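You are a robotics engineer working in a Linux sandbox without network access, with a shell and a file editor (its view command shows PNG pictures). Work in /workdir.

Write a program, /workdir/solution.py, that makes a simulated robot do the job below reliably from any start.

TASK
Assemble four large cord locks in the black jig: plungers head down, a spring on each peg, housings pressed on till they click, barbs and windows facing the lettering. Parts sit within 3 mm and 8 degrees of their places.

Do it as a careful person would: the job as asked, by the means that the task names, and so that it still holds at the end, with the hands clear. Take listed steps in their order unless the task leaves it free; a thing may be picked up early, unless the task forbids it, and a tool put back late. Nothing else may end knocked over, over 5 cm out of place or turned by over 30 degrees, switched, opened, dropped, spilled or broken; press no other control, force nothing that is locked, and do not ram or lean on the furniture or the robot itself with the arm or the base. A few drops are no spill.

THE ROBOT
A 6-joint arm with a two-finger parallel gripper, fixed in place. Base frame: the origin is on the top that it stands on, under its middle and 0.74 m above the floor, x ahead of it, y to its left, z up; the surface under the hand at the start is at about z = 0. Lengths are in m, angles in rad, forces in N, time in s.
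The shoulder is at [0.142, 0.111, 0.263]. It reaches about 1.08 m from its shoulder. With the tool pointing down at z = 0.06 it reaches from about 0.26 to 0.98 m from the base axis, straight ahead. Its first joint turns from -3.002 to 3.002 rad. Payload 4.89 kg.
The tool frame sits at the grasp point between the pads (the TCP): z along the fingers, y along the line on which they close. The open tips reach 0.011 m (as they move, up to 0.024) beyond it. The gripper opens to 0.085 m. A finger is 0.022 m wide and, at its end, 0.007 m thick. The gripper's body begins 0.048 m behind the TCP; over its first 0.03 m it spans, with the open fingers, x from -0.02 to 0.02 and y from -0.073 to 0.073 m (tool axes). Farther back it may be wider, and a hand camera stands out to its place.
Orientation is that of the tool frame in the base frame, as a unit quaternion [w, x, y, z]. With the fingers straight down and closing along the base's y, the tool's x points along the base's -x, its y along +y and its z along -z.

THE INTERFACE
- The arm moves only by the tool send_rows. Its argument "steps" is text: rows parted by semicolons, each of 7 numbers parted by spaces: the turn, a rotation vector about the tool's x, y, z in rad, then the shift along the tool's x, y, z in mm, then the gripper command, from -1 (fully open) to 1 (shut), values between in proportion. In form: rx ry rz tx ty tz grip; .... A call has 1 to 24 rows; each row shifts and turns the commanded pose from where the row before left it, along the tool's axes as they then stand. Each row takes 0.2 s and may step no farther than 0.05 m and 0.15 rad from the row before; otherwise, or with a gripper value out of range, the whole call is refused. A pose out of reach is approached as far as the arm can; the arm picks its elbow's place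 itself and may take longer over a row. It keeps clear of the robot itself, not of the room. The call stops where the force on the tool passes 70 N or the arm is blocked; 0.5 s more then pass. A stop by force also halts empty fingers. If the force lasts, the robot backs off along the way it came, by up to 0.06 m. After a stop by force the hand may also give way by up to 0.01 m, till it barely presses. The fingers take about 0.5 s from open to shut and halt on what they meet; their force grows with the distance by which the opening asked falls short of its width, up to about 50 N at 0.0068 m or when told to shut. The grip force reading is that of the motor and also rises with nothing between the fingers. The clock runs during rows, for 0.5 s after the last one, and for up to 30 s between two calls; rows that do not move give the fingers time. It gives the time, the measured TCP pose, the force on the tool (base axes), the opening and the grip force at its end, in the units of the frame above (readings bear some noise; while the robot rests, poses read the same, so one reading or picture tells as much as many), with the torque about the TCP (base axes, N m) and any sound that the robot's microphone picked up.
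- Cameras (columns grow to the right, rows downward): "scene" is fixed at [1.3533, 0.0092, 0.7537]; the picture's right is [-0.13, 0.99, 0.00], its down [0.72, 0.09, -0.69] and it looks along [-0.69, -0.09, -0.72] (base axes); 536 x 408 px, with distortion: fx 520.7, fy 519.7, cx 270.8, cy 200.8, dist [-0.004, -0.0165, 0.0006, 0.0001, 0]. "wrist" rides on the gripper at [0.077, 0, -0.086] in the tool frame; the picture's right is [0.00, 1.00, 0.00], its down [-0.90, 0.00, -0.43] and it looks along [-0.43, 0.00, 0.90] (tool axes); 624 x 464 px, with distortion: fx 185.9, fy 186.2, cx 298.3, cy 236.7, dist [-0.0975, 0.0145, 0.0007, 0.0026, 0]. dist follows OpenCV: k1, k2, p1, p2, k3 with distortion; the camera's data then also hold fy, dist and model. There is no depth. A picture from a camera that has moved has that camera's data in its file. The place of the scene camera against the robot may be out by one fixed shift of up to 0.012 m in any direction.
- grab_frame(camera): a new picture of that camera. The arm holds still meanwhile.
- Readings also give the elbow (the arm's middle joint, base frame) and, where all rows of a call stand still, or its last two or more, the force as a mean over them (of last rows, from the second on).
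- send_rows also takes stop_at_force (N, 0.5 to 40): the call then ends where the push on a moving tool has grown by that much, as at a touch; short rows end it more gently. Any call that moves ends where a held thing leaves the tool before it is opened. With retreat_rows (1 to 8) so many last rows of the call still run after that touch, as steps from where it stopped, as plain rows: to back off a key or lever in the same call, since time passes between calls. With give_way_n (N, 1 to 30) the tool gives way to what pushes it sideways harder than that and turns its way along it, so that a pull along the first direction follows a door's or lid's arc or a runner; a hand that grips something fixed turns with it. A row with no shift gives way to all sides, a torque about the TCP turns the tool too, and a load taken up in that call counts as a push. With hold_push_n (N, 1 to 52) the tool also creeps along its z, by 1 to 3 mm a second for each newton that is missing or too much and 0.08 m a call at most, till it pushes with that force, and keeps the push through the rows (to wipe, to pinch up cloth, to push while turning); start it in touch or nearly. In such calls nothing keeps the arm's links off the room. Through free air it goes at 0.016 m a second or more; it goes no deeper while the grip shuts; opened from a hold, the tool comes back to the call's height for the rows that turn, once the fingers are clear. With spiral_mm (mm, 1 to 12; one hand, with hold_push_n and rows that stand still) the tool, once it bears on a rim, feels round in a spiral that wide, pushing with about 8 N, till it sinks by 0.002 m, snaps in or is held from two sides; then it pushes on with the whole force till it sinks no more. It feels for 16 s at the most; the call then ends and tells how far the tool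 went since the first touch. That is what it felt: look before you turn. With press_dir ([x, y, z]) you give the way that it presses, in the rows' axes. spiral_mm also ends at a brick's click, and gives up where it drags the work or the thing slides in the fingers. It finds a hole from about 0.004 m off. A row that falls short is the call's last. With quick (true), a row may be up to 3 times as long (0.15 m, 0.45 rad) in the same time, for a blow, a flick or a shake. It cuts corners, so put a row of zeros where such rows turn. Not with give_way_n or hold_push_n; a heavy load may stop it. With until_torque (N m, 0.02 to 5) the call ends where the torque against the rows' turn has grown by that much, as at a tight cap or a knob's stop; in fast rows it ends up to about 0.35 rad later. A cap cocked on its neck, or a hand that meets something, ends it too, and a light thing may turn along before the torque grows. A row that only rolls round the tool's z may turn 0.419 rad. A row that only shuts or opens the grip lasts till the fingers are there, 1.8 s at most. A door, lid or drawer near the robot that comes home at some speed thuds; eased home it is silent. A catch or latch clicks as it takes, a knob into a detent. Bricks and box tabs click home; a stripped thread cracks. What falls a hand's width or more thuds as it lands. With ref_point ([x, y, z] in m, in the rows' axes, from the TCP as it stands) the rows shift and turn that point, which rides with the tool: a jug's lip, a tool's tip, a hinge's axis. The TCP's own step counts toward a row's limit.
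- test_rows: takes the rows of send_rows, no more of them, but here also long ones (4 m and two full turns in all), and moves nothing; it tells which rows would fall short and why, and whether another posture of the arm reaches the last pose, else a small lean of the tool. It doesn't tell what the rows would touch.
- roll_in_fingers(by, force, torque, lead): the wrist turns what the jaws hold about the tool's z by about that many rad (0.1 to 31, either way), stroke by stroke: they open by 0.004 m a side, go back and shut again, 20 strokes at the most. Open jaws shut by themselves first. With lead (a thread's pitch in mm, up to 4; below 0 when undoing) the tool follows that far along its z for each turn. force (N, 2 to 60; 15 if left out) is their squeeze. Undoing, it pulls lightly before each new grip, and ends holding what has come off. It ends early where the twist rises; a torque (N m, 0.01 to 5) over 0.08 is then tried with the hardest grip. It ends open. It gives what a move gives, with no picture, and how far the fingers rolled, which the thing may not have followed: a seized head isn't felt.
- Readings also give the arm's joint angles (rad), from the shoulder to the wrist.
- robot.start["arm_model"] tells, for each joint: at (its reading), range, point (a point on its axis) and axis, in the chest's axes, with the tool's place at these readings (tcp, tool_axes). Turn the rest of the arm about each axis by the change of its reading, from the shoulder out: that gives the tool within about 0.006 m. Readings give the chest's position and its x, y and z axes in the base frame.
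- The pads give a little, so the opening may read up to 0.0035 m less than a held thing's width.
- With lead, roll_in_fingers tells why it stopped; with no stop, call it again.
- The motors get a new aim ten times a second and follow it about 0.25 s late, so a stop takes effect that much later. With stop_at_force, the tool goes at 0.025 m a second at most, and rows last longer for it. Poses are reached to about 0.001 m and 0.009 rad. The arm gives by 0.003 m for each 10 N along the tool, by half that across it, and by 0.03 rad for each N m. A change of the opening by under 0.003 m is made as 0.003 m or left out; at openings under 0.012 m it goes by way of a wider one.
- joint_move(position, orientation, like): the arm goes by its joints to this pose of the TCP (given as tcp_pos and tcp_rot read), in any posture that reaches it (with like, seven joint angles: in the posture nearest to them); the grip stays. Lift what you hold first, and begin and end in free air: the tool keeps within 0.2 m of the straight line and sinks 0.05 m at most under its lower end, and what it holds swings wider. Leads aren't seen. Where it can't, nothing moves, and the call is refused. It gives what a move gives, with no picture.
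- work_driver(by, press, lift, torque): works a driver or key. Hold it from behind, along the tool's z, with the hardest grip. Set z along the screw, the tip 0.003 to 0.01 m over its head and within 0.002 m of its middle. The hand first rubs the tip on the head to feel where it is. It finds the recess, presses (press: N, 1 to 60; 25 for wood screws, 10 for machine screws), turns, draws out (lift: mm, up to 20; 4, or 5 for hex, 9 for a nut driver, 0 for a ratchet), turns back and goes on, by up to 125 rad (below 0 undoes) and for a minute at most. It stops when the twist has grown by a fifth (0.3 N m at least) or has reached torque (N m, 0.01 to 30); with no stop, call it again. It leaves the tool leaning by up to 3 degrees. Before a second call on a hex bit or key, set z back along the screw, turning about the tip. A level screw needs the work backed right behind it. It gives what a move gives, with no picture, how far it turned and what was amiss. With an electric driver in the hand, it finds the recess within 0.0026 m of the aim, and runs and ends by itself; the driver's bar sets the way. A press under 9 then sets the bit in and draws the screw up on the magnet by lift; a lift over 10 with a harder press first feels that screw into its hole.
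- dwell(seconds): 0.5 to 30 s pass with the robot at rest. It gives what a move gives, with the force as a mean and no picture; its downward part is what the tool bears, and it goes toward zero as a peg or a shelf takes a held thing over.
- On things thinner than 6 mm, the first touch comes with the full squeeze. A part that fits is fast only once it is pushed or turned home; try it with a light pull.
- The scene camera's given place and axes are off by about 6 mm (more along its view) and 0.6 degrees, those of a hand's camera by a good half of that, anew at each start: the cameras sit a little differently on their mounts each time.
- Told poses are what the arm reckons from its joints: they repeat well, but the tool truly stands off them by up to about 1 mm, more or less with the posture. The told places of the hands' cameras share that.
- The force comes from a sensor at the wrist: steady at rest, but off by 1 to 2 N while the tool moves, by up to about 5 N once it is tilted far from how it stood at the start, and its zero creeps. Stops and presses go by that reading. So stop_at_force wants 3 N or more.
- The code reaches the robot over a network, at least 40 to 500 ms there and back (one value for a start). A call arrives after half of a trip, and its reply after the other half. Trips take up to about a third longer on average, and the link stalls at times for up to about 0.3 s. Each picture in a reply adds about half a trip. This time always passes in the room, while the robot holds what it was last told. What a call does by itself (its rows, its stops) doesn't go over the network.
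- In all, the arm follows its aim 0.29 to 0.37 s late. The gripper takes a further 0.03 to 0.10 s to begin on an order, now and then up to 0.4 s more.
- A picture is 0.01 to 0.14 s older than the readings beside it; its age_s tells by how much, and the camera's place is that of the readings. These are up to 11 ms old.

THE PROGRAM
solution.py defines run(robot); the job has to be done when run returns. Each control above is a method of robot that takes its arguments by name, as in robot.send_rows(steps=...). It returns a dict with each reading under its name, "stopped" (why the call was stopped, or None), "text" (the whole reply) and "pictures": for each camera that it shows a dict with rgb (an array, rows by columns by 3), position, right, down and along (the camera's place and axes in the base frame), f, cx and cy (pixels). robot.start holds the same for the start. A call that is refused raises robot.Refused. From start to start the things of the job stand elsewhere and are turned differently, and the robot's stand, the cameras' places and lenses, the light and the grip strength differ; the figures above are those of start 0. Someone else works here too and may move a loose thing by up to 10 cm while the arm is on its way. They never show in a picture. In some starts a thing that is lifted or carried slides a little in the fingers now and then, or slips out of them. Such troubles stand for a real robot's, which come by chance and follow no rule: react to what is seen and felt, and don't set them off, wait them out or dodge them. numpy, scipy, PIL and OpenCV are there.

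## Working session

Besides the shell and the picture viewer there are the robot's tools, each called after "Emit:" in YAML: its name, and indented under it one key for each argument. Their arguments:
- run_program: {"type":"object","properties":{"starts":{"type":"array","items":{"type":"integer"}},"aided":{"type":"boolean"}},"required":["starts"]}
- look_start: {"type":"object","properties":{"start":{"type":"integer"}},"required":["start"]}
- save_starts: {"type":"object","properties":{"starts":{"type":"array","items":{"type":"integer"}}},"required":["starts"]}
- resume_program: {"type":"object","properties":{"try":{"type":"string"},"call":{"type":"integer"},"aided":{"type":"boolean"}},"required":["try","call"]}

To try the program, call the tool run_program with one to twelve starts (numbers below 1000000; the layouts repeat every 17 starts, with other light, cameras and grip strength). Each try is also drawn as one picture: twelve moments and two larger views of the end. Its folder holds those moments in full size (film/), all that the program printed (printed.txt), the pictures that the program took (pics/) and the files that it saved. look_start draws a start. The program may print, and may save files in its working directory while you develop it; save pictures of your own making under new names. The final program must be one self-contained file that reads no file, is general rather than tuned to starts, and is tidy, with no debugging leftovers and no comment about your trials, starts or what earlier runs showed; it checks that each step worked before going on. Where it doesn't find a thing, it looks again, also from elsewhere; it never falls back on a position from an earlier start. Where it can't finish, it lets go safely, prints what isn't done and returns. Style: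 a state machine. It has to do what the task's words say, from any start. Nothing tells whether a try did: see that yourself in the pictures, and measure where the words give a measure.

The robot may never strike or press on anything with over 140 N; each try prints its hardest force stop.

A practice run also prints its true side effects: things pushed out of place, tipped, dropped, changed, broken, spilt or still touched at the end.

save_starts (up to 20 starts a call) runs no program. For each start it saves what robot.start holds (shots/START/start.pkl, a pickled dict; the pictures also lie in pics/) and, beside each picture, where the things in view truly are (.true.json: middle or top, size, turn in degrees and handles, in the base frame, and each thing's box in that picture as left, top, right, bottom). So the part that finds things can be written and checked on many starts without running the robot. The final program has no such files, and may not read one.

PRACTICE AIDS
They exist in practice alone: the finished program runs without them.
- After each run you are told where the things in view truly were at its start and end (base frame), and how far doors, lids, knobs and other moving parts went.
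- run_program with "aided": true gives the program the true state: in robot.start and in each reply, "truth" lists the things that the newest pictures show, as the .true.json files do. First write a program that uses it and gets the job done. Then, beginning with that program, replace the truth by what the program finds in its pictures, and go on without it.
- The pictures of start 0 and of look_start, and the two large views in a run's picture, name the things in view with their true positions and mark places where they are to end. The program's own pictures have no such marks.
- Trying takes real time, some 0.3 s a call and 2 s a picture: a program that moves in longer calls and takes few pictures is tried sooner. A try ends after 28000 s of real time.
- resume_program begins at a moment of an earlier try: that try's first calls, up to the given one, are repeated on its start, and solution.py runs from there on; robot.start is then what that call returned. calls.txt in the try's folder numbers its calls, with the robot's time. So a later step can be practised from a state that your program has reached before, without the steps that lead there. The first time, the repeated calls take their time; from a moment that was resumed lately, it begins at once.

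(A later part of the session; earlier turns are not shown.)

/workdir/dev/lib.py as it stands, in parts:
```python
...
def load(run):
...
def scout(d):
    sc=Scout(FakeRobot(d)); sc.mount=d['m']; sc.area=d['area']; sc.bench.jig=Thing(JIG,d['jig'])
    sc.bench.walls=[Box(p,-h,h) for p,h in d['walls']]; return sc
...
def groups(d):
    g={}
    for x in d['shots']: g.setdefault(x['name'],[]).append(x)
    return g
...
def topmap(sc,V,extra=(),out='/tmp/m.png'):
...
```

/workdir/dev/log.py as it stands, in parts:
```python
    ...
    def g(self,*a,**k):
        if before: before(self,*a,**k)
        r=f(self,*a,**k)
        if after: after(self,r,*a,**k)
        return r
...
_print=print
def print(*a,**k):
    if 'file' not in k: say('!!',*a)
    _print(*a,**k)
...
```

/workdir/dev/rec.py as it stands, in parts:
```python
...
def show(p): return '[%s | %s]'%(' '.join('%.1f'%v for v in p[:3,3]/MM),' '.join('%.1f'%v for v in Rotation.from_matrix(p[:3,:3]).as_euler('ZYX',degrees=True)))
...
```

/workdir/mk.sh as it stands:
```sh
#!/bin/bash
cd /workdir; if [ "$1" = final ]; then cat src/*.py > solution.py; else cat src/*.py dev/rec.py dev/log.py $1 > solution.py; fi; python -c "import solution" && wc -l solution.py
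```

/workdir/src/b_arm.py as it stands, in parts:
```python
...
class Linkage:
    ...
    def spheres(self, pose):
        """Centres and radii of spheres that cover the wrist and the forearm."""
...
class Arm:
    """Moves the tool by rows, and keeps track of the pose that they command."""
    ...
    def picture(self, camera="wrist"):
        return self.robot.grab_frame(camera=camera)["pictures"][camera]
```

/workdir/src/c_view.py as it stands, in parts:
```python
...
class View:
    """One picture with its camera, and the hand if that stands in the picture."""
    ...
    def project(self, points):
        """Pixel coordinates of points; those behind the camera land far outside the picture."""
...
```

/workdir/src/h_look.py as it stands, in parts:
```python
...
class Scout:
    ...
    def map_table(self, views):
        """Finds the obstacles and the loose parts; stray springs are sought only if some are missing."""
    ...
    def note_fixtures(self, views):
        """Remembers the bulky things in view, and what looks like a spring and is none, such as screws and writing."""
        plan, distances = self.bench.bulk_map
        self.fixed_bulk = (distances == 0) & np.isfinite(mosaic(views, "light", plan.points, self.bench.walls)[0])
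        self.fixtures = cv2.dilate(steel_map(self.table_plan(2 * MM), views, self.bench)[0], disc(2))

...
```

Emit:
run_program:
  starts: [212,213,214,215,216,217]
  aided: true

```text
start 212: the program ran to its end; ended at 2701 s after 1466 calls; force stops 0; side effects: none; picture: runs/062_start212/film.png
truly, at the start (base frame, m): large lock plunger middle [0.715, 0.05, 0.012], turned 157.0 degrees; large lock spring middle [0.629, -0.018, 0.023], turned 178.0 degrees; large lock plunger middle [0.976, -0.055, 0.012], turned 114.0 degrees; large lock plunger middle [0.502, -0.28, 0.012], turned 10.0 degrees; large lock plunger middle [0.715, -0.099, 0.012], turned 119.0 degrees; large lock spring middle [0.515, -0.015, 0.023], turned 178.0 degrees; large lock housing middle [0.928, 0.005, 0.007], turned -84.0 degrees; large lock housing middle [0.639, -0.103, 0.007], turned 91.0 degrees; large lock housing middle [0.564, -0.252, 0.007], turned 171.0 degrees; large lock housing middle [0.851, 0.019, 0.007], turned 164.0 degrees; red cord tip middle [0.349, -0.164, 0.006], turned 180.0 degrees; yellow cord tip middle [0.394, -0.164, 0.006], turned -180.0 degrees; red cord tip middle [0.308, -0.164, 0.006], turned -180.0 degrees; yellow cord tip middle [0.435, -0.164, 0.006], turned 180.0 degrees; white cord tip middle [0.263, -0.164, 0.006], turned 180.0 degrees; white cord tip middle [0.222, -0.164, 0.006], turned -180.0 degrees
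truly, at the end (base frame, m): large lock housing middle [0.625, -0.145, 0.037], turned 180.0 degrees; large lock housing middle [0.677, -0.145, 0.037], turned 180.0 degrees; large lock housing middle [0.781, -0.145, 0.037], turned 180.0 degrees; large lock housing middle [0.729, -0.145, 0.037], turned -180.0 degrees; plunger rack middle [0.807, -0.05, 0.007], turned -180.0 degrees; spring rack middle [0.572, -0.017, 0.011], turned 178.0 degrees; housing rack middle [0.703, -0.235, 0.011], turned 180.0 degrees; yellow cord tip middle [0.435, -0.164, 0.006], turned 180.0 degrees; yellow drawcord middle [0.415, -0.078, 0.003]; leaflet middle [0.801, -0.396, 0.133], turned -177.0 degrees; yellow cord tip middle [0.394, -0.164, 0.006], turned -180.0 degrees; red drawcord middle [0.328, -0.078, 0.003]
fit: the part has slipped from the fingers
fit: the part has slipped from the fingers
take_off: the plunger does not sit as it should
move: something is in the way of the fingers
move: something is in the way of the fingers
move: the part has slipped from the fingers
fit: the part has slipped from the fingers
take_off: the plunger does not sit as it should
fit: the part has slipped from the fingers
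move: the part has slipped from the fingers
move: the part has slipped from the fingers
clicked 4 setbacks 11 cpu 229
calls 1466 pics 413 t 2701

start 213: the program ran to its end; ended at 3249 s after 1745 calls; force stops 0; side effects: none; picture: runs/062_start213/film.png
truly, at the start (base frame, m): large lock plunger middle [0.566, -0.177, 0.012], turned -170.0 degrees; large lock spring middle [0.467, -0.2, 0.023], turned -149.0 degrees; large lock plunger middle [0.433, -0.085, 0.012], turned -133.0 degrees; large lock plunger middle [0.383, -0.326, 0.012], turned -168.0 degrees; large lock plunger middle [0.701, -0.359, 0.012], turned 70.0 degrees; large lock housing middle [0.782, -0.269, 0.007], turned -150.0 degrees; large lock housing middle [0.523, -0.366, 0.013], turned -26.0 degrees; large lock housing middle [0.712, -0.273, 0.007], turned -58.0 degrees; large lock housing middle [0.71, -0.132, 0.007], turned -19.0 degrees; yellow cord tip middle [0.285, -0.314, 0.006], turned 180.0 degrees; yellow cord tip middle [0.244, -0.314, 0.006], turned -180.0 degrees; housing rack middle [0.528, -0.392, 0.011], turned -172.0 degrees; leaflet middle [0.606, -0.555, 0.133], turned -179.0 degrees; red cord tip middle [0.199, -0.314, 0.006], turned 180.0 degrees; spring rack middle [0.418, -0.23, 0.011], turned -149.0 degrees; red cord tip middle [0.158, -0.314, 0.006], turned -180.0 degrees
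truly, at the end (base frame, m): large lock plunger middle [0.631, -0.295, 0.028], turned 180.0 degrees; large lock housing middle [0.631, -0.295, 0.037], turned -180.0 degrees; large lock housing middle [0.579, -0.295, 0.037], turned -180.0 degrees; large lock housing middle [0.475, -0.295, 0.037], turned -180.0 degrees; large lock housing middle [0.527, -0.295, 0.037], turned -180.0 degrees; plunger rack middle [0.658, -0.192, 0.007], turned -177.0 degrees; spring rack middle [0.417, -0.231, 0.011], turned -149.0 degrees; housing rack middle [0.528, -0.392, 0.011], turned -172.0 degrees; yellow cord tip middle [0.285, -0.314, 0.006], turned 180.0 degrees; yellow drawcord middle [0.265, -0.228, 0.003]; leaflet middle [0.606, -0.555, 0.133], turned -179.0 degrees; red drawcord middle [0.178, -0.228, 0.003]; red cord tip middle [0.158, -0.314, 0.006], turned -180.0 degrees
move: the part has slipped from the fingers
fit: the part has slipped from the fingers
fit: the spring is not in the fingers as it should be
fit: the part has slipped from the fingers
take_off: the spring does not sit as it should
fit: the spring is not in the fingers as it should be
fit: the part has slipped from the fingers
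move: the part has slipped from the fingers
move: the part has slipped from the fingers
fit: the part has slipped from the fingers
move: the part has slipped from the fingers
move: the part has slipped from the fingers
clicked 4 setbacks 12 cpu 285
calls 1745 pics 465 t 3249

start 214: the program ran to its end; ended at 4333 s after 1985 calls; force stops 0; side effects: none; picture: runs/062_start214/film.png
truly, at the start (base frame, m): large lock plunger middle [0.802, -0.075, 0.012], turned 63.0 degrees; large lock plunger middle [0.675, -0.092, 0.012], turned -152.0 degrees; large lock plunger middle [0.507, -0.084, 0.012], turned -108.0 degrees; large lock plunger middle [0.92, -0.304, 0.012], turned -109.0 degrees; large lock housing middle [0.954, -0.131, 0.007], turned 139.0 degrees; large lock housing middle [0.847, -0.07, 0.007], turned 174.0 degrees; large lock housing middle [0.855, -0.197, 0.007], turned 99.0 degrees; large lock housing middle [0.859, -0.31, 0.007], turned 139.0 degrees; red cord tip middle [0.307, -0.264, 0.006], turned 180.0 degrees; white cord tip middle [0.263, -0.264, 0.006], turned 180.0 degrees; red cord tip middle [0.349, -0.264, 0.006], turned 180.0 degrees; white cord tip middle [0.221, -0.264, 0.006], turned 180.0 degrees; yellow cord tip middle [0.393, -0.264, 0.006], turned 180.0 degrees; blue cord tip middle [0.176, -0.264, 0.006], turned 180.0 degrees; red drawcord middle [0.328, -0.178, 0.003]; yellow cord tip middle [0.435, -0.264, 0.006], turned 180.0 degrees
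truly, at the end (base frame, m): large lock housing middle [0.677, -0.245, 0.037], turned -180.0 degrees; large lock housing middle [0.624, -0.245, 0.037], turned 180.0 degrees; large lock housing middle [0.729, -0.246, 0.037], turned 180.0 degrees; large lock housing middle [0.781, -0.246, 0.037], turned -180.0 degrees; plunger rack middle [0.807, -0.15, 0.007], turned 180.0 degrees; spring rack middle [0.577, -0.158, 0.011], turned 177.0 degrees; housing rack middle [0.702, -0.335, 0.011], turned 180.0 degrees; yellow drawcord middle [0.415, -0.178, 0.003]; leaflet middle [0.714, -0.506, 0.133], turned -179.0 degrees
fit: the plunger is not in the fingers as it should be
fit: the part has slipped from the fingers
fit: the part has slipped from the fingers
move: the part has slipped from the fingers
move: the part has slipped from the fingers
move: the plunger is not in the fingers as it should be
fit: the part has slipped from the fingers
take_off: the plunger does not sit as it should
fit: the part has slipped from the fingers
fit: the part has slipped from the fingers
take_off: the plunger does not sit as it should
fit: the part has slipped from the fingers
move: the part has slipped from the fingers
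fit: the part has slipped from the fingers
clicked 4 setbacks 14 cpu 263
calls 1985 pics 559 t 4333

start 215: the program ran to its end; ended at 2740 s after 1564 calls; force stops 0; side effects: none; picture: runs/062_start215/film.png
truly, at the start (base frame, m): large lock plunger middle [0.488, 0.436, 0.012], turned 60.0 degrees; large lock spring middle [0.458, 0.547, 0.023], turned -129.0 degrees; large lock plunger middle [0.574, 0.515, 0.012], turned -136.0 degrees; large lock spring middle [0.435, 0.517, 0.023], turned -129.0 degrees; large lock plunger middle [0.485, 0.26, 0.012], turned -171.0 degrees; large lock spring middle [0.411, 0.487, 0.023], turned -129.0 degrees; large lock plunger middle [0.443, 0.7, 0.012], turned -160.0 degrees; large lock spring middle [0.387, 0.458, 0.023], turned -129.0 degrees; large lock housing middle [0.554, 0.667, 0.007], turned -114.0 degrees; large lock housing middle [0.652, 0.352, 0.012], turned 46.0 degrees; large lock housing middle [0.467, 0.322, 0.007], turned -40.0 degrees; large lock housing middle [0.483, 0.605, 0.007], turned 148.0 degrees; leaflet middle [0.803, 0.285, 0.133], turned -134.0 degrees; housing rack middle [0.628, 0.366, 0.011], turned -135.0 degrees; yellow cord tip middle [0.389, 0.227, 0.006], turned -135.0 degrees; yellow cord tip middle [0.359, 0.198, 0.006], turned -135.0 degrees
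truly, at the end (base frame, m): large lock housing middle [0.546, 0.411, 0.037], turned -135.0 degrees; large lock housing middle [0.619, 0.485, 0.037], turned -135.0 degrees; large lock housing middle [0.583, 0.448, 0.037], turned -135.0 degrees; large lock housing middle [0.509, 0.375, 0.037], turned -135.0 degrees; spring rack middle [0.423, 0.502, 0.011], turned -129.0 degrees; plunger rack middle [0.571, 0.571, 0.007], turned -135.0 degrees; housing rack middle [0.627, 0.366, 0.011], turned -135.0 degrees; yellow cord tip middle [0.389, 0.227, 0.006], turned -135.0 degrees; yellow drawcord middle [0.313, 0.274, 0.003]; yellow cord tip middle [0.359, 0.198, 0.006], turned -135.0 degrees; leaflet middle [0.803, 0.285, 0.133], turned -134.0 degrees; red cord tip middle [0.328, 0.167, 0.006], turned -135.0 degrees; red drawcord middle [0.251, 0.212, 0.003]; red cord tip middle [0.298, 0.137, 0.006], turned -135.0 degrees
fit: the part has slipped from the fingers
fit: the part has slipped from the fingers
fit: the part has slipped from the fingers
fit: the part has slipped from the fingers
fit: the part has slipped from the fingers
fit: the part has slipped from the fingers
fit: the part has slipped from the fingers
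take_off: the housing does not sit as it should
clicked 4 setbacks 8 cpu 203
calls 1564 pics 433 t 2739

start 216: the program ran to its end; ended at 2689 s after 1336 calls; force stops 0; side effects: none; picture: runs/062_start216/film.png
truly, at the start (base frame, m): large lock plunger middle [0.853, -0.171, 0.012], turned 37.0 degrees; large lock spring middle [0.621, -0.093, 0.023], turned 173.0 degrees; large lock plunger middle [0.681, 0.041, 0.012], turned -16.0 degrees; large lock plunger middle [0.488, -0.166, 0.012], turned -76.0 degrees; large lock spring middle [0.545, -0.083, 0.023], turned 173.0 degrees; large lock plunger middle [0.499, -0.227, 0.012], turned -49.0 degrees; large lock spring middle [0.508, -0.079, 0.023], turned 173.0 degrees; large lock housing middle [0.882, -0.064, 0.007], turned -156.0 degrees; large lock housing middle [0.743, 0.013, 0.007], turned -152.0 degrees; large lock housing middle [0.796, -0.197, 0.007], turned 126.0 degrees; large lock housing middle [0.769, -0.099, 0.007], turned -157.0 degrees; leaflet middle [0.617, -0.407, 0.133], turned 180.0 degrees; housing rack middle [0.653, -0.235, 0.011], turned 180.0 degrees; yellow cord tip middle [0.385, -0.164, 0.006], turned 180.0 degrees; yellow cord tip middle [0.344, -0.164, 0.006], turned -180.0 degrees; spring rack middle [0.564, -0.086, 0.011], turned 173.0 degrees
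truly, at the end (base frame, m): large lock housing middle [0.679, -0.145, 0.037], turned 180.0 degrees; large lock housing middle [0.627, -0.145, 0.037], turned 180.0 degrees; large lock housing middle [0.73, -0.145, 0.037], turned -180.0 degrees; large lock housing middle [0.575, -0.145, 0.037], turned -180.0 degrees; spring rack middle [0.564, -0.087, 0.011], turned 174.0 degrees; plunger rack middle [0.757, -0.05, 0.007], turned 180.0 degrees; housing rack middle [0.653, -0.235, 0.011], turned -180.0 degrees; yellow cord tip middle [0.385, -0.164, 0.006], turned 180.0 degrees; yellow drawcord middle [0.365, -0.078, 0.003]; leaflet middle [0.617, -0.407, 0.133], turned 180.0 degrees; yellow cord tip middle [0.344, -0.164, 0.006], turned -180.0 degrees
fit: the part has slipped from the fingers
fit: the part has slipped from the fingers
fit: the part has slipped from the fingers
take_off: the plunger does not sit as it should
move: the part has slipped from the fingers
move: the part has slipped from the fingers
move: the part has slipped from the fingers
move: the part has slipped from the fingers
clicked 4 setbacks 8 cpu 203
calls 1336 pics 351 t 2689

start 217: the program ran to its end; ended at 3040 s after 1563 calls; force stops 0; side effects: none; picture: runs/062_start217/film.png
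truly, at the start (base frame, m): large lock plunger middle [0.788, -0.297, 0.012], turned 3.0 degrees; large lock spring middle [0.552, -0.254, 0.023], turned 177.0 degrees; large lock plunger middle [0.721, -0.34, 0.012], turned -54.0 degrees; large lock spring middle [0.514, -0.252, 0.023], turned 177.0 degrees; large lock plunger middle [0.673, -0.329, 0.012], turned -153.0 degrees; large lock spring middle [0.476, -0.25, 0.023], turned 177.0 degrees; large lock plunger middle [0.578, -0.196, 0.012], turned -122.0 degrees; large lock spring middle [0.438, -0.248, 0.023], turned 177.0 degrees; large lock housing middle [0.445, -0.348, 0.007], turned 51.0 degrees; large lock housing middle [0.754, -0.247, 0.007], turned 9.0 degrees; large lock housing middle [0.433, -0.408, 0.007], turned -171.0 degrees; large lock housing middle [0.356, -0.163, 0.007], turned -26.0 degrees
truly, at the end (base frame, m): large lock housing middle [0.629, -0.295, 0.037], turned -180.0 degrees; large lock housing middle [0.577, -0.295, 0.037], turned 180.0 degrees; large lock housing middle [0.681, -0.295, 0.037], turned -180.0 degrees; large lock housing middle [0.525, -0.295, 0.037], turned -180.0 degrees; plunger rack middle [0.708, -0.2, 0.007], turned 180.0 degrees; spring rack middle [0.495, -0.251, 0.011], turned 177.0 degrees; housing rack middle [0.603, -0.385, 0.011], turned 180.0 degrees; yellow cord tip middle [0.335, -0.314, 0.006], turned 180.0 degrees; yellow drawcord middle [0.315, -0.228, 0.003]; yellow cord tip middle [0.294, -0.314, 0.006], turned -180.0 degrees; leaflet middle [0.728, -0.551, 0.133], turned -177.0 degrees; red cord tip middle [0.249, -0.314, 0.006], turned 180.0 degrees; red drawcord middle [0.228, -0.228, 0.003]; red cord tip middle [0.208, -0.314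, 0.006], turned -180.0 degrees
fit: the part has slipped from the fingers
fit: the part has slipped from the fingers
move: the part has slipped from the fingers
move: the part has slipped from the fingers
move: the part has slipped from the fingers
fit: the part has slipped from the fingers
fit: the part has slipped from the fingers
take_off: the plunger does not sit as it should
clicked 4 setbacks 8 cpu 424
calls 1563 pics 443 t 3040
```

```bash
cd /workdir; grep -c 'blocked\|passed its limit' runs/062_*/log.txt; for s in 212 213 214; do echo == $s; grep -B5 '!! \(fit: stopped\|move: the .* is not\|move: something\|fit: the .* is not\)' runs/062_start$s/log.txt | grep -v '== survey\|== recover\|seated\|== clear\|== review' | cut -c1-170; done
```

```text
runs/062_start212/log.txt:2
runs/062_start213/log.txt:0
runs/062_start214/log.txt:0
runs/062_start215/log.txt:0
runs/062_start216/log.txt:0
runs/062_start217/log.txt:0
== 212
 207  413 == move 0 plunger
 207  413 pick w31.6 o43.6 tilt 55 camz 0.82 held [-6.6 0.0 24.7 | 90.0 0.0 -145.0] under 22.5
 211  424    there True 0.88 [-0.39 -0.38 -0.  ]
 213  428    STOP stopped in row 8: the arm was blocked (forearm on something outside); the commanded pose is now the measured one [] w 43.6 None
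 213  428    feel left 41.3 under 64.3 xy [ 0.67 -2.24] F [ 0.7 -6.2 -0.4] 
 213  428 !! move: something is in the way of the fingers
--
 247  506 == move 0 plunger
 247  506 pick w31.6 o43.6 tilt 55 camz 0.82 held [-6.6 -0.0 24.7 | 90.0 0.0 -145.0] under 22.5
 251  517    there True 0.88 [-0.47 -0.04  0.  ]
 254  523    STOP stopped in row 9: the arm was blocked (forearm on something outside); the commanded pose is now the measured one [] w 43.6 None
 254  523    feel left 39.3 under 62.1 xy [ 1.4  -2.64] F [ 0.3 -5.9 -0.4] 
 254  523 !! move: something is in the way of the fingers
== 213
 329  664    carried w 6.3 [473.6 -295.1 45.3 | 180.0 0.0 0.0] true [ 474 -295   44] y-180 t0 d[ 0.4  0.1 -2.9]
 348  693 insp spring [368.3 -259.8 23.0 | 121.0 0.0 0.0] 0.90 lead 2.3 gr 14 true [ 369 -259   23] y-149 t0 d[0.7 0.8 0. ]
 348  693 == fit 0 spring
 348  693 pick w4.3 o16.3 tilt 0 camz 0.00 held [0.0 0.0 25.2 | 0.0 0.0 180.0] under 24.0
 355  708 !! fit: the spring is not in the fingers as it should be
--
 534 1021 insp spring [433.5 -220.5 23.0 | 120.8 0.0 0.0] 0.90 lead 2.6 gr 14 true [ 434 -220   23] y-149 t0 d[ 0.5  0.5 -0. ]
 534 1021 == fit 0 spring
 534 1021 pick w4.3 o16.3 tilt 0 camz 0.00 held [0.0 0.0 25.2 | 180.0 0.0 180.0] under 24.0
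 541 1037    STOP stopped in row 3: the held thing left the tool; the commanded pose is now the measured one [] w 0.0 None
 541 1037 !! fit: the spring is not in the fingers as it should be
== 214
 125  309 insp plunger [506.9 -84.6 10.7 | -108.1 0.0 0.0] 0.75 lead 1.7 gr 0 true [507 -84  12] y-108 t0 d[ 0.1  0.6 -0.3]
 125  309 == fit 2 plunger
 125  309 pick w6.5 o18.5 tilt 0 camz 0.00 held [0.0 0.0 27.5 | 0.0 0.0 180.0] under 14.0
 130  325    there True 0.75 [-0.38  0.15 -0.  ]
 134  335    STOP stopped in row 3: the held thing left the tool; the commanded pose is now the measured one [] w 0.0 None
 134  335 !! fit: the plunger is not in the fingers as it should be
--
 497 1134 pick w31.6 o43.6 tilt 45 camz 0.71 held [-6.0 -0.0 24.2 | 90.0 0.0 -135.0] under 0.4
 501 1144 NEW white drawcord [0.243, -0.178, 0.003] None None
 501 1144    there True 0.93 [-0.04  0.1   0.  ]
 504 1152    feel left 2.6 under 0.1 xy [ 0.42 -0.17] F [-2.9  2.1  1.9] 
 507 1158    STOP stopped in row 3: the held thing left the tool; the commanded pose is now the measured one [] w 0.0 None
 507 1158 !! move: the plunger is not in the fingers as it should be
```

```bash
cd /workdir && cat > dev/x_peek.py <<'EOF'


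def say(*a): pass
def run(robot):
    arm=Arm(robot); np.set_printoptions(precision=3,suppress=True)
    _print(robot.start['text'][:700]); c,r=arm.linkage.spheres(arm.pose); _print(c); _print(show(arm.pose))
    p=arm.picture('scene'); v=View(p); im=cv2.resize(np.ascontiguousarray(p['rgb'][...,::-1]),None,fx=2,fy=2,interpolation=cv2.INTER_CUBIC)
    for q in c: cv2.circle(im,tuple(int(x) for x in v.project(q[None])[0]*2),int(2*.05*v.focal[0]/np.linalg.norm(q-v.eye)),(0,255,0),1)
    cv2.imwrite('peek.png',im)
EOF
./mk.sh dev/x_peek.py; python - <<'EOF'
import pickle,numpy as np
np.set_printoptions(precision=3,suppress=True)
d=pickle.load(open('runs/062_start212/data.pkl','rb'))
for p,h in d['walls']: print(p,h)
EOF
```

```text
2558 solution.py
[[ 0.025  0.999 -0.046  0.776]
 [-0.484  0.052  0.873 -0.416]
 [ 0.875  0.     0.485  0.111]
 [ 0.     0.     0.     1.   ]] [0.155 0.258 0.05 ]
[[ 0.052  0.999  0.     0.74 ]
 [-0.999  0.052  0.    -0.894]
 [ 0.     0.     1.     0.5  ]
 [ 0.     0.     0.     1.   ]] [0.405 2.    1.5  ]
```

Emit:
resume_program:
  try: "062_start212"
  call: 213
  aided: true

```text
start 212: the program ran to its end; ended at 429 s after 1 calls; force stops 0; side effects: none; picture: runs/063_start212/film.png
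truly, at the start (base frame, m): large lock plunger middle [0.715, 0.05, 0.012], turned 157.0 degrees; large lock spring middle [0.629, -0.018, 0.023], turned 178.0 degrees; large lock plunger middle [0.976, -0.055, 0.012], turned 114.0 degrees; large lock plunger middle [0.502, -0.28, 0.012], turned 10.0 degrees; large lock plunger middle [0.715, -0.099, 0.012], turned 119.0 degrees; large lock spring middle [0.515, -0.015, 0.023], turned 178.0 degrees; large lock housing middle [0.928, 0.005, 0.007], turned -84.0 degrees; large lock housing middle [0.639, -0.103, 0.007], turned 91.0 degrees; large lock housing middle [0.564, -0.252, 0.007], turned 171.0 degrees; large lock housing middle [0.851, 0.019, 0.007], turned 164.0 degrees; red cord tip middle [0.349, -0.164, 0.006], turned 180.0 degrees; yellow cord tip middle [0.394, -0.164, 0.006], turned -180.0 degrees; red cord tip middle [0.308, -0.164, 0.006], turned -180.0 degrees; yellow cord tip middle [0.435, -0.164, 0.006], turned 180.0 degrees; white cord tip middle [0.263, -0.164, 0.006], turned 180.0 degrees; white cord tip middle [0.222, -0.164, 0.006], turned -180.0 degrees
truly, at the end (base frame, m): large lock plunger middle [0.715, 0.05, 0.012], turned 157.0 degrees; large lock spring middle [0.629, -0.018, 0.023], turned 178.0 degrees; large lock plunger middle [0.914, -0.131, 0.012], turned 80.0 degrees; large lock spring middle [0.591, -0.017, 0.023], turned 178.0 degrees; large lock plunger middle [0.78, -0.144, 0.025], turned 113.0 degrees; large lock plunger middle [0.715, -0.099, 0.012], turned 119.0 degrees; large lock spring middle [0.515, -0.015, 0.023], turned 178.0 degrees; large lock housing middle [0.928, 0.005, 0.007], turned -84.0 degrees; large lock housing middle [0.639, -0.103,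 0.007], turned 91.0 degrees; large lock housing middle [0.55, -0.201, 0.007], turned 168.0 degrees; large lock housing middle [0.851, 0.019, 0.007], turned 164.0 degrees; housing rack middle [0.703, -0.235, 0.011], turned 180.0 degrees; plunger rack middle [0.808, -0.05, 0.007], turned 180.0 degrees; leaflet middle [0.801, -0.396, 0.133], turned -177.0 degrees; spring rack middle [0.572, -0.017, 0.011], turned 178.0 degrees; yellow cord tip middle [0.435, -0.164, 0.006], turned 180.0 degrees
t: 428.4
tcp_pos: [0.7666, -0.1509, 0.0861]
tcp_rot: [-0.089, 0.868, 0.178, 0.456]
contact_force: [0.7, -6.2, -0.4]
moment: [0.54, -0.01, 0.69]
gripper_width: 0.0436
grasp_force: 0.1
joint angles: [-0.648, 0.892, 0.0, 1.878, 3.4, 0.78, 2.36]
elbow: [0.328, -0.1941, 0.5299]
joints allow a turn about the tool's z of: [0.698, -5.411]
the forearm leant on something, up to 79 N
chest position: [-0.0, -0.0002, 0.263]
chest axes: [[1.0, 0.0, 0.0], [0.0, 1.0, 0.0], [0.0, 0.0, 1.0]]
hardest press of base, trunk or arm so far: 78 N
stops so far: 1
stopped in row 8: the arm was blocked (forearm on something outside); the commanded pose is now the measured one
[[ 0.644 -0.202  0.178]
 [ 0.613 -0.215  0.201]
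 [ 0.583 -0.228  0.224]
 [ 0.56  -0.237  0.241]
 [ 0.551 -0.203  0.194]
 [ 0.518 -0.179  0.165]
 [ 0.499 -0.164  0.147]
 [ 0.482 -0.227  0.165]
 [ 0.442 -0.28   0.165]
 [ 0.43  -0.296  0.165]
 [ 0.452 -0.288  0.132]
 [ 0.428 -0.27   0.209]
 [ 0.414 -0.26   0.252]
 [ 0.4   -0.25   0.296]
 [ 0.384 -0.238  0.347]]
[766.6 -150.9 86.1 | 23.6 -55.3 179.2]
```

View /workdir/runs/063_start212/peek.png

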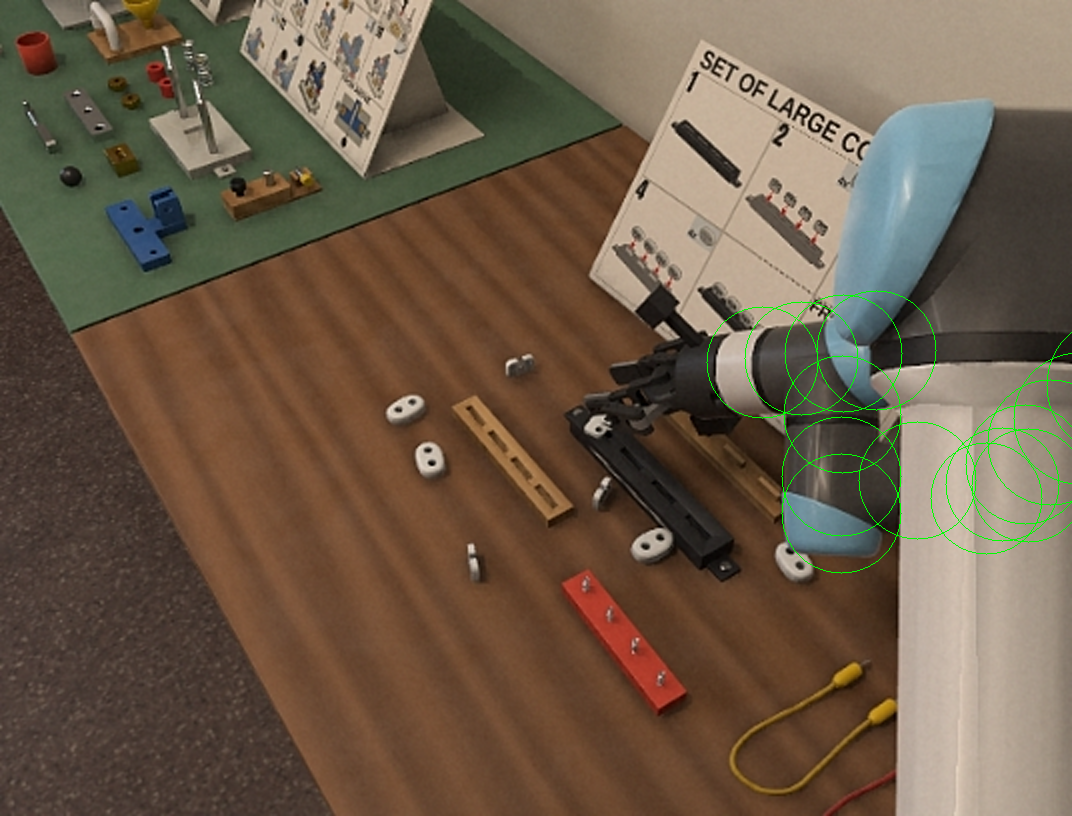

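```bash
cd /workdir && ./mk.sh >/dev/null; grep -n "def topmap" -A16 dev/lib.py; grep -n "def scout" -A10 dev/lib.py; cat > /tmp/t.py <<'EOF'
exec(open('/workdir/dev/lib.py').read())
d=load('062_start212'); sc=scout(d); b=sc.bench; g=groups(d); print([k for k in g][:14])
k=[k for k in g if k.startswith('calibrate')][0]; V=[x['view'] for x in g[k]][:-7]
sc.map_table(V); sc.note_fixtures(V); m1=topmap(sc,V)
k=[k for k in g if k.startswith('survey')][1]; V=[x['view'] for x in g[k]]; print(k,len(V))
sc.map_table(V); m2=topmap(sc,V)
t=b.clutter[b.clutter[:,2]>.08]; t=t[(t[:,0]>.3)&(t[:,0]<.6)&(t[:,1]>-.4)&(t[:,1]<-.15)]; print(len(t),t.min(0),t.max(0))
print(type(m1)); cv2.imwrite('/tmp/m.png',np.vstack([m1,m2]))
EOF
python /tmp/t.py
```

```text
101:def topmap(sc,V,extra=(),out='/tmp/m.png'):
102-    b=sc.bench; plan=sc.table_plan(1*MM); P=plan.at(0)
103-    im=np.dstack([np.nan_to_num(mosaic(V,'light',P)[1])]*3); im=np.clip(im/np.percentile(im,97),0,1)**.6*255; im=np.ascontiguousarray(im.astype(np.uint8))
104-    def px(p): q=(carry(inverse(plan.pose),p)[...,:2]-plan.low)/plan.pitch; return q
105-    for p,q in zip(b.clutter,px(b.clutter)): cv2.circle(im,(int(q[0]),int(q[1])),1,(255,0,0) if p[2]>.02 else (255,255,0),-1)
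106-    for q in px(b.spots): cv2.circle(im,(int(q[0]),int(q[1])),1,(0,255,0),-1)
107-    for p,col in extra:
108-        q=px(p); cv2.circle(im,(int(q[0]),int(q[1])),4,col,-1)
109-    cv2.imwrite(out,im[:,:,::-1])
78:def scout(d):
79-    sc=Scout(FakeRobot(d)); sc.mount=d['m']; sc.area=d['area']; sc.bench.jig=Thing(JIG,d['jig'])
80-    sc.bench.walls=[Box(p,-h,h) for p,h in d['walls']]; return sc
81-def judge(th,truth):
82-    T=[t for t in truth if t['name'] in('large lock plunger','large lock housing')]
83-    t=min(T,key=lambda t:np.linalg.norm(th.place-t['centre'])); c=carry(th.pose,[0,0,.0016 if th.shape is PLUNGER else 0])
84-    tilt=np.degrees(np.arccos(np.clip(th.pose[2,2],-1,1)))
85-    ok=th.shape.name in t['name'] and np.linalg.norm(c-t['centre'])<.0025 and min(abs(tilt-t['tilt']),abs(180-tilt-t['tilt']) if th.shape is HOUSING else 99)<7
86-    return ok,'%s %.2f(%.2f) d%s tilt %.0f/%d %s'%(th.shape.name[0].upper(),th.merit,th.agreement,np.round((c-t['centre'])/MM,1),tilt,t['tilt'],t['name'][11]),np.linalg.norm(c-t['centre'])
87-def vcrop(v,c,r=.03,size=200,gain=1):
88-    uv=v.project(np.array([c,c+v.pose[:3,0]*r])); k=np.linalg.norm(uv[1]-uv[0]); sc=size/2/k
['find_jig0', 'calibrate13', 'inspect44', 'move50', 'hand_lifted', 'hand_carried', 'inspect70', 'fit78', 'survey94', 'inspect113', 'fit119', 'survey137', 'check162', 'survey178']
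survey137 11
280 [ 0.3  -0.35  0.09] [ 0.46 -0.23  0.09]
<class 'NoneType'>Traceback (most recent call last):
  File "/tmp/t.py", line 8, in <module>
    print(type(m1)); cv2.imwrite('/tmp/m.png',np.vstack([m1,m2]))
                     ~~~~~~~~~~~^^^^^^^^^^^^^^^^^^^^^^^^^^^^^^^^^
cv2.error: OpenCV(4.12.0) :-1: error: (-5:Bad argument) in function 'imwrite'
> Overload resolution failed:
>  - img data type = object is not supported
>  - Expected Ptr<cv::UMat> for argument 'img'
```

```bash
cd /workdir; ls src dev; grep -n "def surroundings" -A25 src/*.py; grep -n "def room" -A60 src/*.py
```

```text
dev:
ba.py
base.py
bench_039_start100.pkl
bench_039_start102.pkl
bench_039_start103.pkl
bench_039_start104.pkl
bench_039_start105.pkl
bench_039_start106.pkl
bench_039_start107.pkl
bench_039_start108.pkl
c1.py
c2.py
cache_039_start100.pkl
cache_039_start101.pkl
cache_039_start102.pkl
cache_039_start103.pkl
cache_039_start104.pkl
cache_039_start105.pkl
cache_039_start106.pkl
cache_039_start107.pkl
cache_039_start108.pkl
cache_042_start109.pkl
cache_042_start110.pkl
cache_042_start111.pkl
cache_042_start112.pkl
cache_042_start113.pkl
cache_042_start114.pkl
cache_042_start115.pkl
cache_042_start116.pkl
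cache_042_start117.pkl
cache_042_start118.pkl
cache_042_start119.pkl
cache_042_start120.pkl
cache_045_start121.pkl
cache_045_start122.pkl
cache_045_start123.pkl
cache_045_start124.pkl
cache_045_start125.pkl
cache_045_start126.pkl
cal0.pkl
cal1.pkl
cal11.pkl
cal13.pkl
cal14.pkl
cal15.pkl
cal3.pkl
cal6.pkl
cal9.pkl
ctx.sh
e1.py
e10.py
e11.py
e12.py
e2.py
e20.py
e3.py
e4.py
e5.py
e6.py
e7.py
e8.py
e9.py
he0.npy
insp.pkl
jigs.pkl
lib.py
log.py
mkres.py
mont.py
rec.py
sub.py
t_box.py
t_first.py
t_insp.py
t_jig.py
t_map.py
t_marks.py
t_mc.py
t_pin.py
t_plan.py
t_rack.py
t_scene.py
t_shape.py
t_shape2.py
t_shape3.py
t_shape4.py
t_spr.py
t_stand.py
t_stand2.py
t_stray.py
v1_dev.py
vz.py
x_106.py
x_drag.py
x_flat.py
x_lean.py
x_peek.py
x_res.py
x_slip.py
x_spring.py
x_stand.py
x_vert.py
xh.py

src:
a_geometry.py
b_arm.py
c_view.py
d_shapes.py
e_fit.py
f_scene.py
f_springs.py
g_plan.py
h_look.py
i_hands.py
j_job.py
src/g_plan.py:175:    def surroundings(self, part):
src/g_plan.py-176-        """The points that a hand may meet at a part: neither its ground nor what is inside it. Locks count as larger."""
src/g_plan.py-177-        grown = [carry(other.pose, other.shape.skin * (1 + 1 * MM / other.shape.half)) for other in self.fitted]
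src/g_plan.py-178-        cloud = np.concatenate([self.cloud(without=part), *grown])
src/g_plan.py-179-        cloud = cloud[(apart(cloud, part.place) < 0.3) & (cloud[:, 2] > part.ground + 0.5 * MM)]
src/g_plan.py-180-        return cloud[~part.shape.solid(carry(inverse(part.pose), cloud))]
src/g_plan.py-181-
src/g_plan.py-182-    def room(self, tool, opening, cloud):
src/g_plan.py-183-        """The hand's least distance from the things, up to 30 mm; below zero where the arm cannot stand so."""
src/g_plan.py-184-        shunned = any(apart(tool[:3, 3], bump) < 0.03 and tool[2, 3] < bump[2] + 0.025 for bump in self.bumps)
src/g_plan.py-185-        if shunned or not self.linkage.reaches(tool):
src/g_plan.py-186-            return -1.0
src/g_plan.py-187-        boxes, corners = hand_bulk(opening)
src/g_plan.py-188-        centres, radii = self.linkage.spheres(tool)
src/g_plan.py-189-        lowest_link = (centres[:, 2] - radii).min()
src/g_plan.py-190-        room = min(30 * MM, lowest_link - 0.02)
src/g_plan.py-191-        for wall in self.walls:
src/g_plan.py-192-            room = min(room, wall.distance(carry(tool, corners)).min() - 6 * MM, (wall.distance(centres) - radii).min() - 0.015)
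src/g_plan.py-193-        cloud = cloud[cloud[:, 2] > underside(tool, opening) - room]
src/g_plan.py-194-        tall = cloud[cloud[:, 2] > lowest_link - 0.01 - room]
src/g_plan.py-195-        if len(tall):
src/g_plan.py-196-            room = min(room, (np.linalg.norm(tall - centres[:, None], axis=-1) - radii[:, None]).min() - 0.01)
src/g_plan.py-197-        local = (cloud - tool[:3, 3]) @ tool[:3, :3]
src/g_plan.py-198-        local = local[((local > corners.min(0) - room) & (local < corners.max(0) + room)).all(1)]
src/g_plan.py-199-        return min([room] + [box.distance(local).min() for box in boxes if len(local)])
src/g_plan.py-200-
src/g_plan.py:182:    def room(self, tool, opening, cloud):
src/g_plan.py-183-        """The hand's least distance from the things, up to 30 mm; below zero where the arm cannot stand so."""
src/g_plan.py-184-        shunned = any(apart(tool[:3, 3], bump) < 0.03 and tool[2, 3] < bump[2] + 0.025 for bump in self.bumps)
src/g_plan.py-185-        if shunned or not self.linkage.reaches(tool):
src/g_plan.py-186-            return -1.0
src/g_plan.py-187-        boxes, corners = hand_bulk(opening)
src/g_plan.py-188-        centres, radii = self.linkage.spheres(tool)
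src/g_plan.py-189-        lowest_link = (centres[:, 2] - radii).min()
src/g_plan.py-190-        room = min(30 * MM, lowest_link - 0.02)
src/g_plan.py-191-        for wall in self.walls:
src/g_plan.py-192-            room = min(room, wall.distance(carry(tool, corners)).min() - 6 * MM, (wall.distance(centres) - radii).min() - 0.015)
src/g_plan.py-193-        cloud = cloud[cloud[:, 2] > underside(tool, opening) - room]
src/g_plan.py-194-        tall = cloud[cloud[:, 2] > lowest_link - 0.01 - room]
src/g_plan.py-195-        if len(tall):
src/g_plan.py-196-            room = min(room, (np.linalg.norm(tall - centres[:, None], axis=-1) - radii[:, None]).min() - 0.01)
src/g_plan.py-197-        local = (cloud - tool[:3, 3]) @ tool[:3, :3]
src/g_plan.py-198-        local = local[((local > corners.min(0) - room) & (local < corners.max(0) + room)).all(1)]
src/g_plan.py-199-        return min([room] + [box.distance(local).min() for box in boxes if len(local)])
src/g_plan.py-200-
src/g_plan.py-201-    def route(self, start, goal, opening, overhang):
src/g_plan.py-202-        """Waypoints up, across and down, as low as the things on the way allow; None if there is no such way."""
src/g_plan.py-203-        cloud = self.cloud()
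src/g_plan.py-204-        for level in TRAVEL_HEIGHT + overhang + np.array([0, 0.02, 0.05, 0.09, 0.15, 0.24]):
src/g_plan.py-205-            ends = [raised(pose, max(0.0, level - underside(pose, opening))) for pose in (start, goal)]
src/g_plan.py-206-            if all(underside(pose, opening) > TRAVEL_HEIGHT + overhang - 5 * MM
src/g_plan.py-207-                   and self.room(pose, opening, cloud + EZ * overhang) > 8 * MM for pose in self.linkage.path(*ends)):
src/g_plan.py-208-                return [*ends, goal]
src/g_plan.py-209-        return None
src/g_plan.py-210-
src/g_plan.py-211-    def viewpoint(self, target, eye, yaw, lowest):
src/g_plan.py-212-        """A tool pose that shows the target from as near to the eye as can be, the camera turned towards yaw."""
src/g_plan.py-213-        cloud, sight = self.cloud(), eye - target
src/g_plan.py-214-        steps = lattice((-0.6,) * 3, (0.6,) * 3, 0.15).reshape(-1, 3)
src/g_plan.py-215-        along = steps @ unit(sight)
src/g_plan.py-216-        strays = np.hypot(np.linalg.norm(steps - np.outer(along, unit(sight)), axis=1), np.where(along > 0, 0.5, 2) * along)
src/g_plan.py-217-        stances = list(product(np.arange(-150, 181, 30) * DEG, np.array([0, 12, 25, 38, -12, -25, -38]) * DEG))
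src/g_plan.py-218-        axes = np.array([(tool_pose((0, 0, 0), yaw + swing, tilt) @ CAMERA_IN_TOOL)[:3, :3] for swing, tilt in stances])
src/g_plan.py-219-        eyes = eye + steps * np.linalg.norm(sight)
src/g_plan.py-220-        x, y, z = np.einsum("ei,sij->jes", target - eyes, axes)
src/g_plan.py-221-        shown = (np.abs(x) < 1.05 * z) & (y > -0.8 * z) & (y < 0.02 * z)
src/g_plan.py-222-        costs = strays[:, None] + [0.06 * abs(swing) + 0.12 * abs(tilt) for swing, tilt in stances]
src/g_plan.py-223-        for e, s in np.argwhere(shown)[np.argsort(costs[shown])]:
src/g_plan.py-224-            tool = frame(axes[s], eyes[e]) @ inverse(CAMERA_IN_TOOL)
src/g_plan.py-225-            if (underside(tool, FULL_OPENING) > lowest and self.linkage.reaches(raised(tool, 0.06))
src/g_plan.py-226-                    and self.room(tool, FULL_OPENING, cloud) > 14 * MM):
src/g_plan.py-227-                return tool
src/g_plan.py-228-        return None
src/g_plan.py-229-
src/g_plan.py-230-    def approach_room(self, part, grasp, cloud):
src/g_plan.py-231-        """Picks the opening for a grasp, and gives the room that the hand has on its way in; less where it has failed."""
src/g_plan.py-232-        tool = grasp.tool(part.pose)
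src/g_plan.py-233-        if not self.linkage.reaches(raised(tool, 0.08)):
src/g_plan.py-234-            return -1.0
src/g_plan.py-235-        rooms = {}
src/g_plan.py-236-        closed = self.room(tool, grasp.width, cloud)
src/g_plan.py-237-        if min(self.room(tool @ shift(slip), grasp.width, part.points()) for slip in (-1.5 * MM, 1.5 * MM)) < -0.8 * MM:
src/g_plan.py-238-            return -1.0
src/g_plan.py-239-        for opening in grasp.width + np.array([12, 8, 5.5]) * MM:
src/g_plan.py-240-            if closed > -3 * MM and underside(tool, opening) > part.ground + 0.3 * MM:
src/g_plan.py-241-                poses = [nudge(tool, np.r_[grasp.away * back, 0, 0, 0]) for back in (0, 0.012, 0.035)]
src/g_plan.py-242-                rooms[opening] = min(closed, *(self.room(pose, opening, cloud) for pose in poses),
--
src/g_plan.py:275:        def roomy(grasp, target):
src/g_plan.py-276-            return all(self.room(raised(grasp.tool(target), height), grasp.width + 12 * MM, cloud) > 10 * MM
src/g_plan.py-277-                       for height in (0, 0.04, 0.09))
src/g_plan.py-278-
src/g_plan.py-279-        spots = self.spots[np.argsort(costs)]
src/g_plan.py-280-        for spot in [*spots[:12], *spots[12:200:10]]:
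src/g_plan.py-281-            targets = [on_table(*spot[:2], yaw) @ rest for yaw in np.arange(0, 360, 20) * DEG]
src/g_plan.py-282-            for target in sorted(targets, key=lambda pose: abs(self.linkage.roll(grasp.tool(pose)) - roll / 2)):
src/g_plan.py-283-                if roomy(grasp, target) and (not onward or any(roomy(later, target) for later in onward)):
src/g_plan.py-284-                    return target
src/g_plan.py-285-        return None
src/g_plan.py-286-
src/g_plan.py-287-    def plan_set_down(self, part, rests, least_room):
src/g_plan.py-288-        """A grasp and a free place that bring the part into one of these attitudes."""
src/g_plan.py-289-        onward = [onward_grasps(Thing(part.shape, rest)) for rest in rests]
src/g_plan.py-290-        return self.best_transfer(part, set_down_options(part, rests),
src/g_plan.py-291-                                  lambda grasp, index: self.free_place(part, grasp, rests[index], onward[index]), least_room)
src/g_plan.py-292-
src/g_plan.py-293-    def plan_move(self, part):
src/g_plan.py-294-        """A way to stand the part up on a free spot or, failing that, to get it there at all."""
src/g_plan.py-295-        shape = part.shape
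src/g_plan.py-296-        for rests, least_room in ((shape.upright(), 1.5), (shape.flat(), 1.5), (shape.flat(), -1), (shape.overturned(), -1)):
src/g_plan.py-297-            plan = rests and for_any_twin(part, lambda: self.plan_set_down(part, rests, least_room * MM))
src/g_plan.py-298-            if plan:
src/g_plan.py-299-                return plan
src/g_plan.py-300-        return None
src/g_plan.py-301-
src/g_plan.py-302-    def plan_drag(self, part):
src/g_plan.py-303-        """A pose of the shut fingers on the part's top, and a free way along which they draw it towards the open table."""
src/g_plan.py-304-        cloud, skin = self.surroundings(part), part.points()
src/g_plan.py-305-        things, top = cKDTree(cloud[:, :2]), skin[skin[:, 2] > skin[:, 2].max() - 1 * MM].mean(0)
src/g_plan.py-306-
src/g_plan.py-307-        def clearance(way):
src/g_plan.py-308-            return min([things.query((skin + way)[:, :2])[0].min()] + [wall.distance(skin + way).min() for wall in self.walls])
src/g_plan.py-309-
src/g_plan.py-310-        least = min(clearance(0.0) - 1 * MM, 3 * MM)
src/g_plan.py-311-        yaws = heading(self.jig.pose) + np.arange(0, 360, 15) * DEG
src/g_plan.py-312-        ways = [DRAG_LENGTH * turn(EZ * yaw)[:3, 0] for yaw in yaws]
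src/g_plan.py-313-        ways = [way for way in ways if all(clearance(way * share) > least for share in np.arange(1, 10) / 9)]
src/g_plan.py-314-        ways.sort(key=lambda way: apart(self.spots, part.place + way).min(initial=1.0) - min(clearance(way), 0.025))
src/g_plan.py-315-        for way, tilt, yaw in product(ways[:5], np.array([0, 20, -20, 35, -35, 50, -50]) * DEG, yaws):
src/g_plan.py-316-            tool = shift(*top) @ tool_pose((0, 0, 0), yaw, tilt) @ shift(-11 * MM * np.sign(tilt), 0, -tip_reach(0))
src/g_plan.py-317-            if all(self.room(shift(*step) @ tool, 0.0, cloud) > 1.5 * MM
src/g_plan.py-318-                   for step in (0 * way, way / 2, way, EZ * 0.04, way + EZ * 0.04, EZ * 0.08)):
src/g_plan.py-319-                return tool, way
src/g_plan.py-320-        return None
src/g_plan.py-321-
src/g_plan.py-322-    def plan_fitting(self, part, seat):
src/g_plan.py-323-        """A grasp and a pose that bring an upright part to its seat."""
src/g_plan.py-324-        cloud = self.cloud(without=part)
src/g_plan.py-325-        seats = [seat @ seat_turn for seat_turn in part.shape.seat_turns]
src/g_plan.py-326-
src/g_plan.py-327-        def seat_with_room(grasp, seat):
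src/g_plan.py-328-            tool = grasp.tool(seat)
src/g_plan.py-329-            roomy = all(self.room(raised(tool, height), opening, cloud) > 0.4 * MM
src/g_plan.py-330-                        for height, opening in ((0, grasp.width), (0, grasp.opening), (0.05, grasp.opening)))
src/g_plan.py-331-            return seat if roomy else None
src/g_plan.py-332-
src/g_plan.py-333-        def planner():
src/g_plan.py-334-            options = [(grasp.cost + 0.02 * abs(self.linkage.roll(grasp.tool(seat))), grasp, seat)
src/g_plan.py-335-                       for grasp, seat in product(straight_grasps(part), seats)]
```

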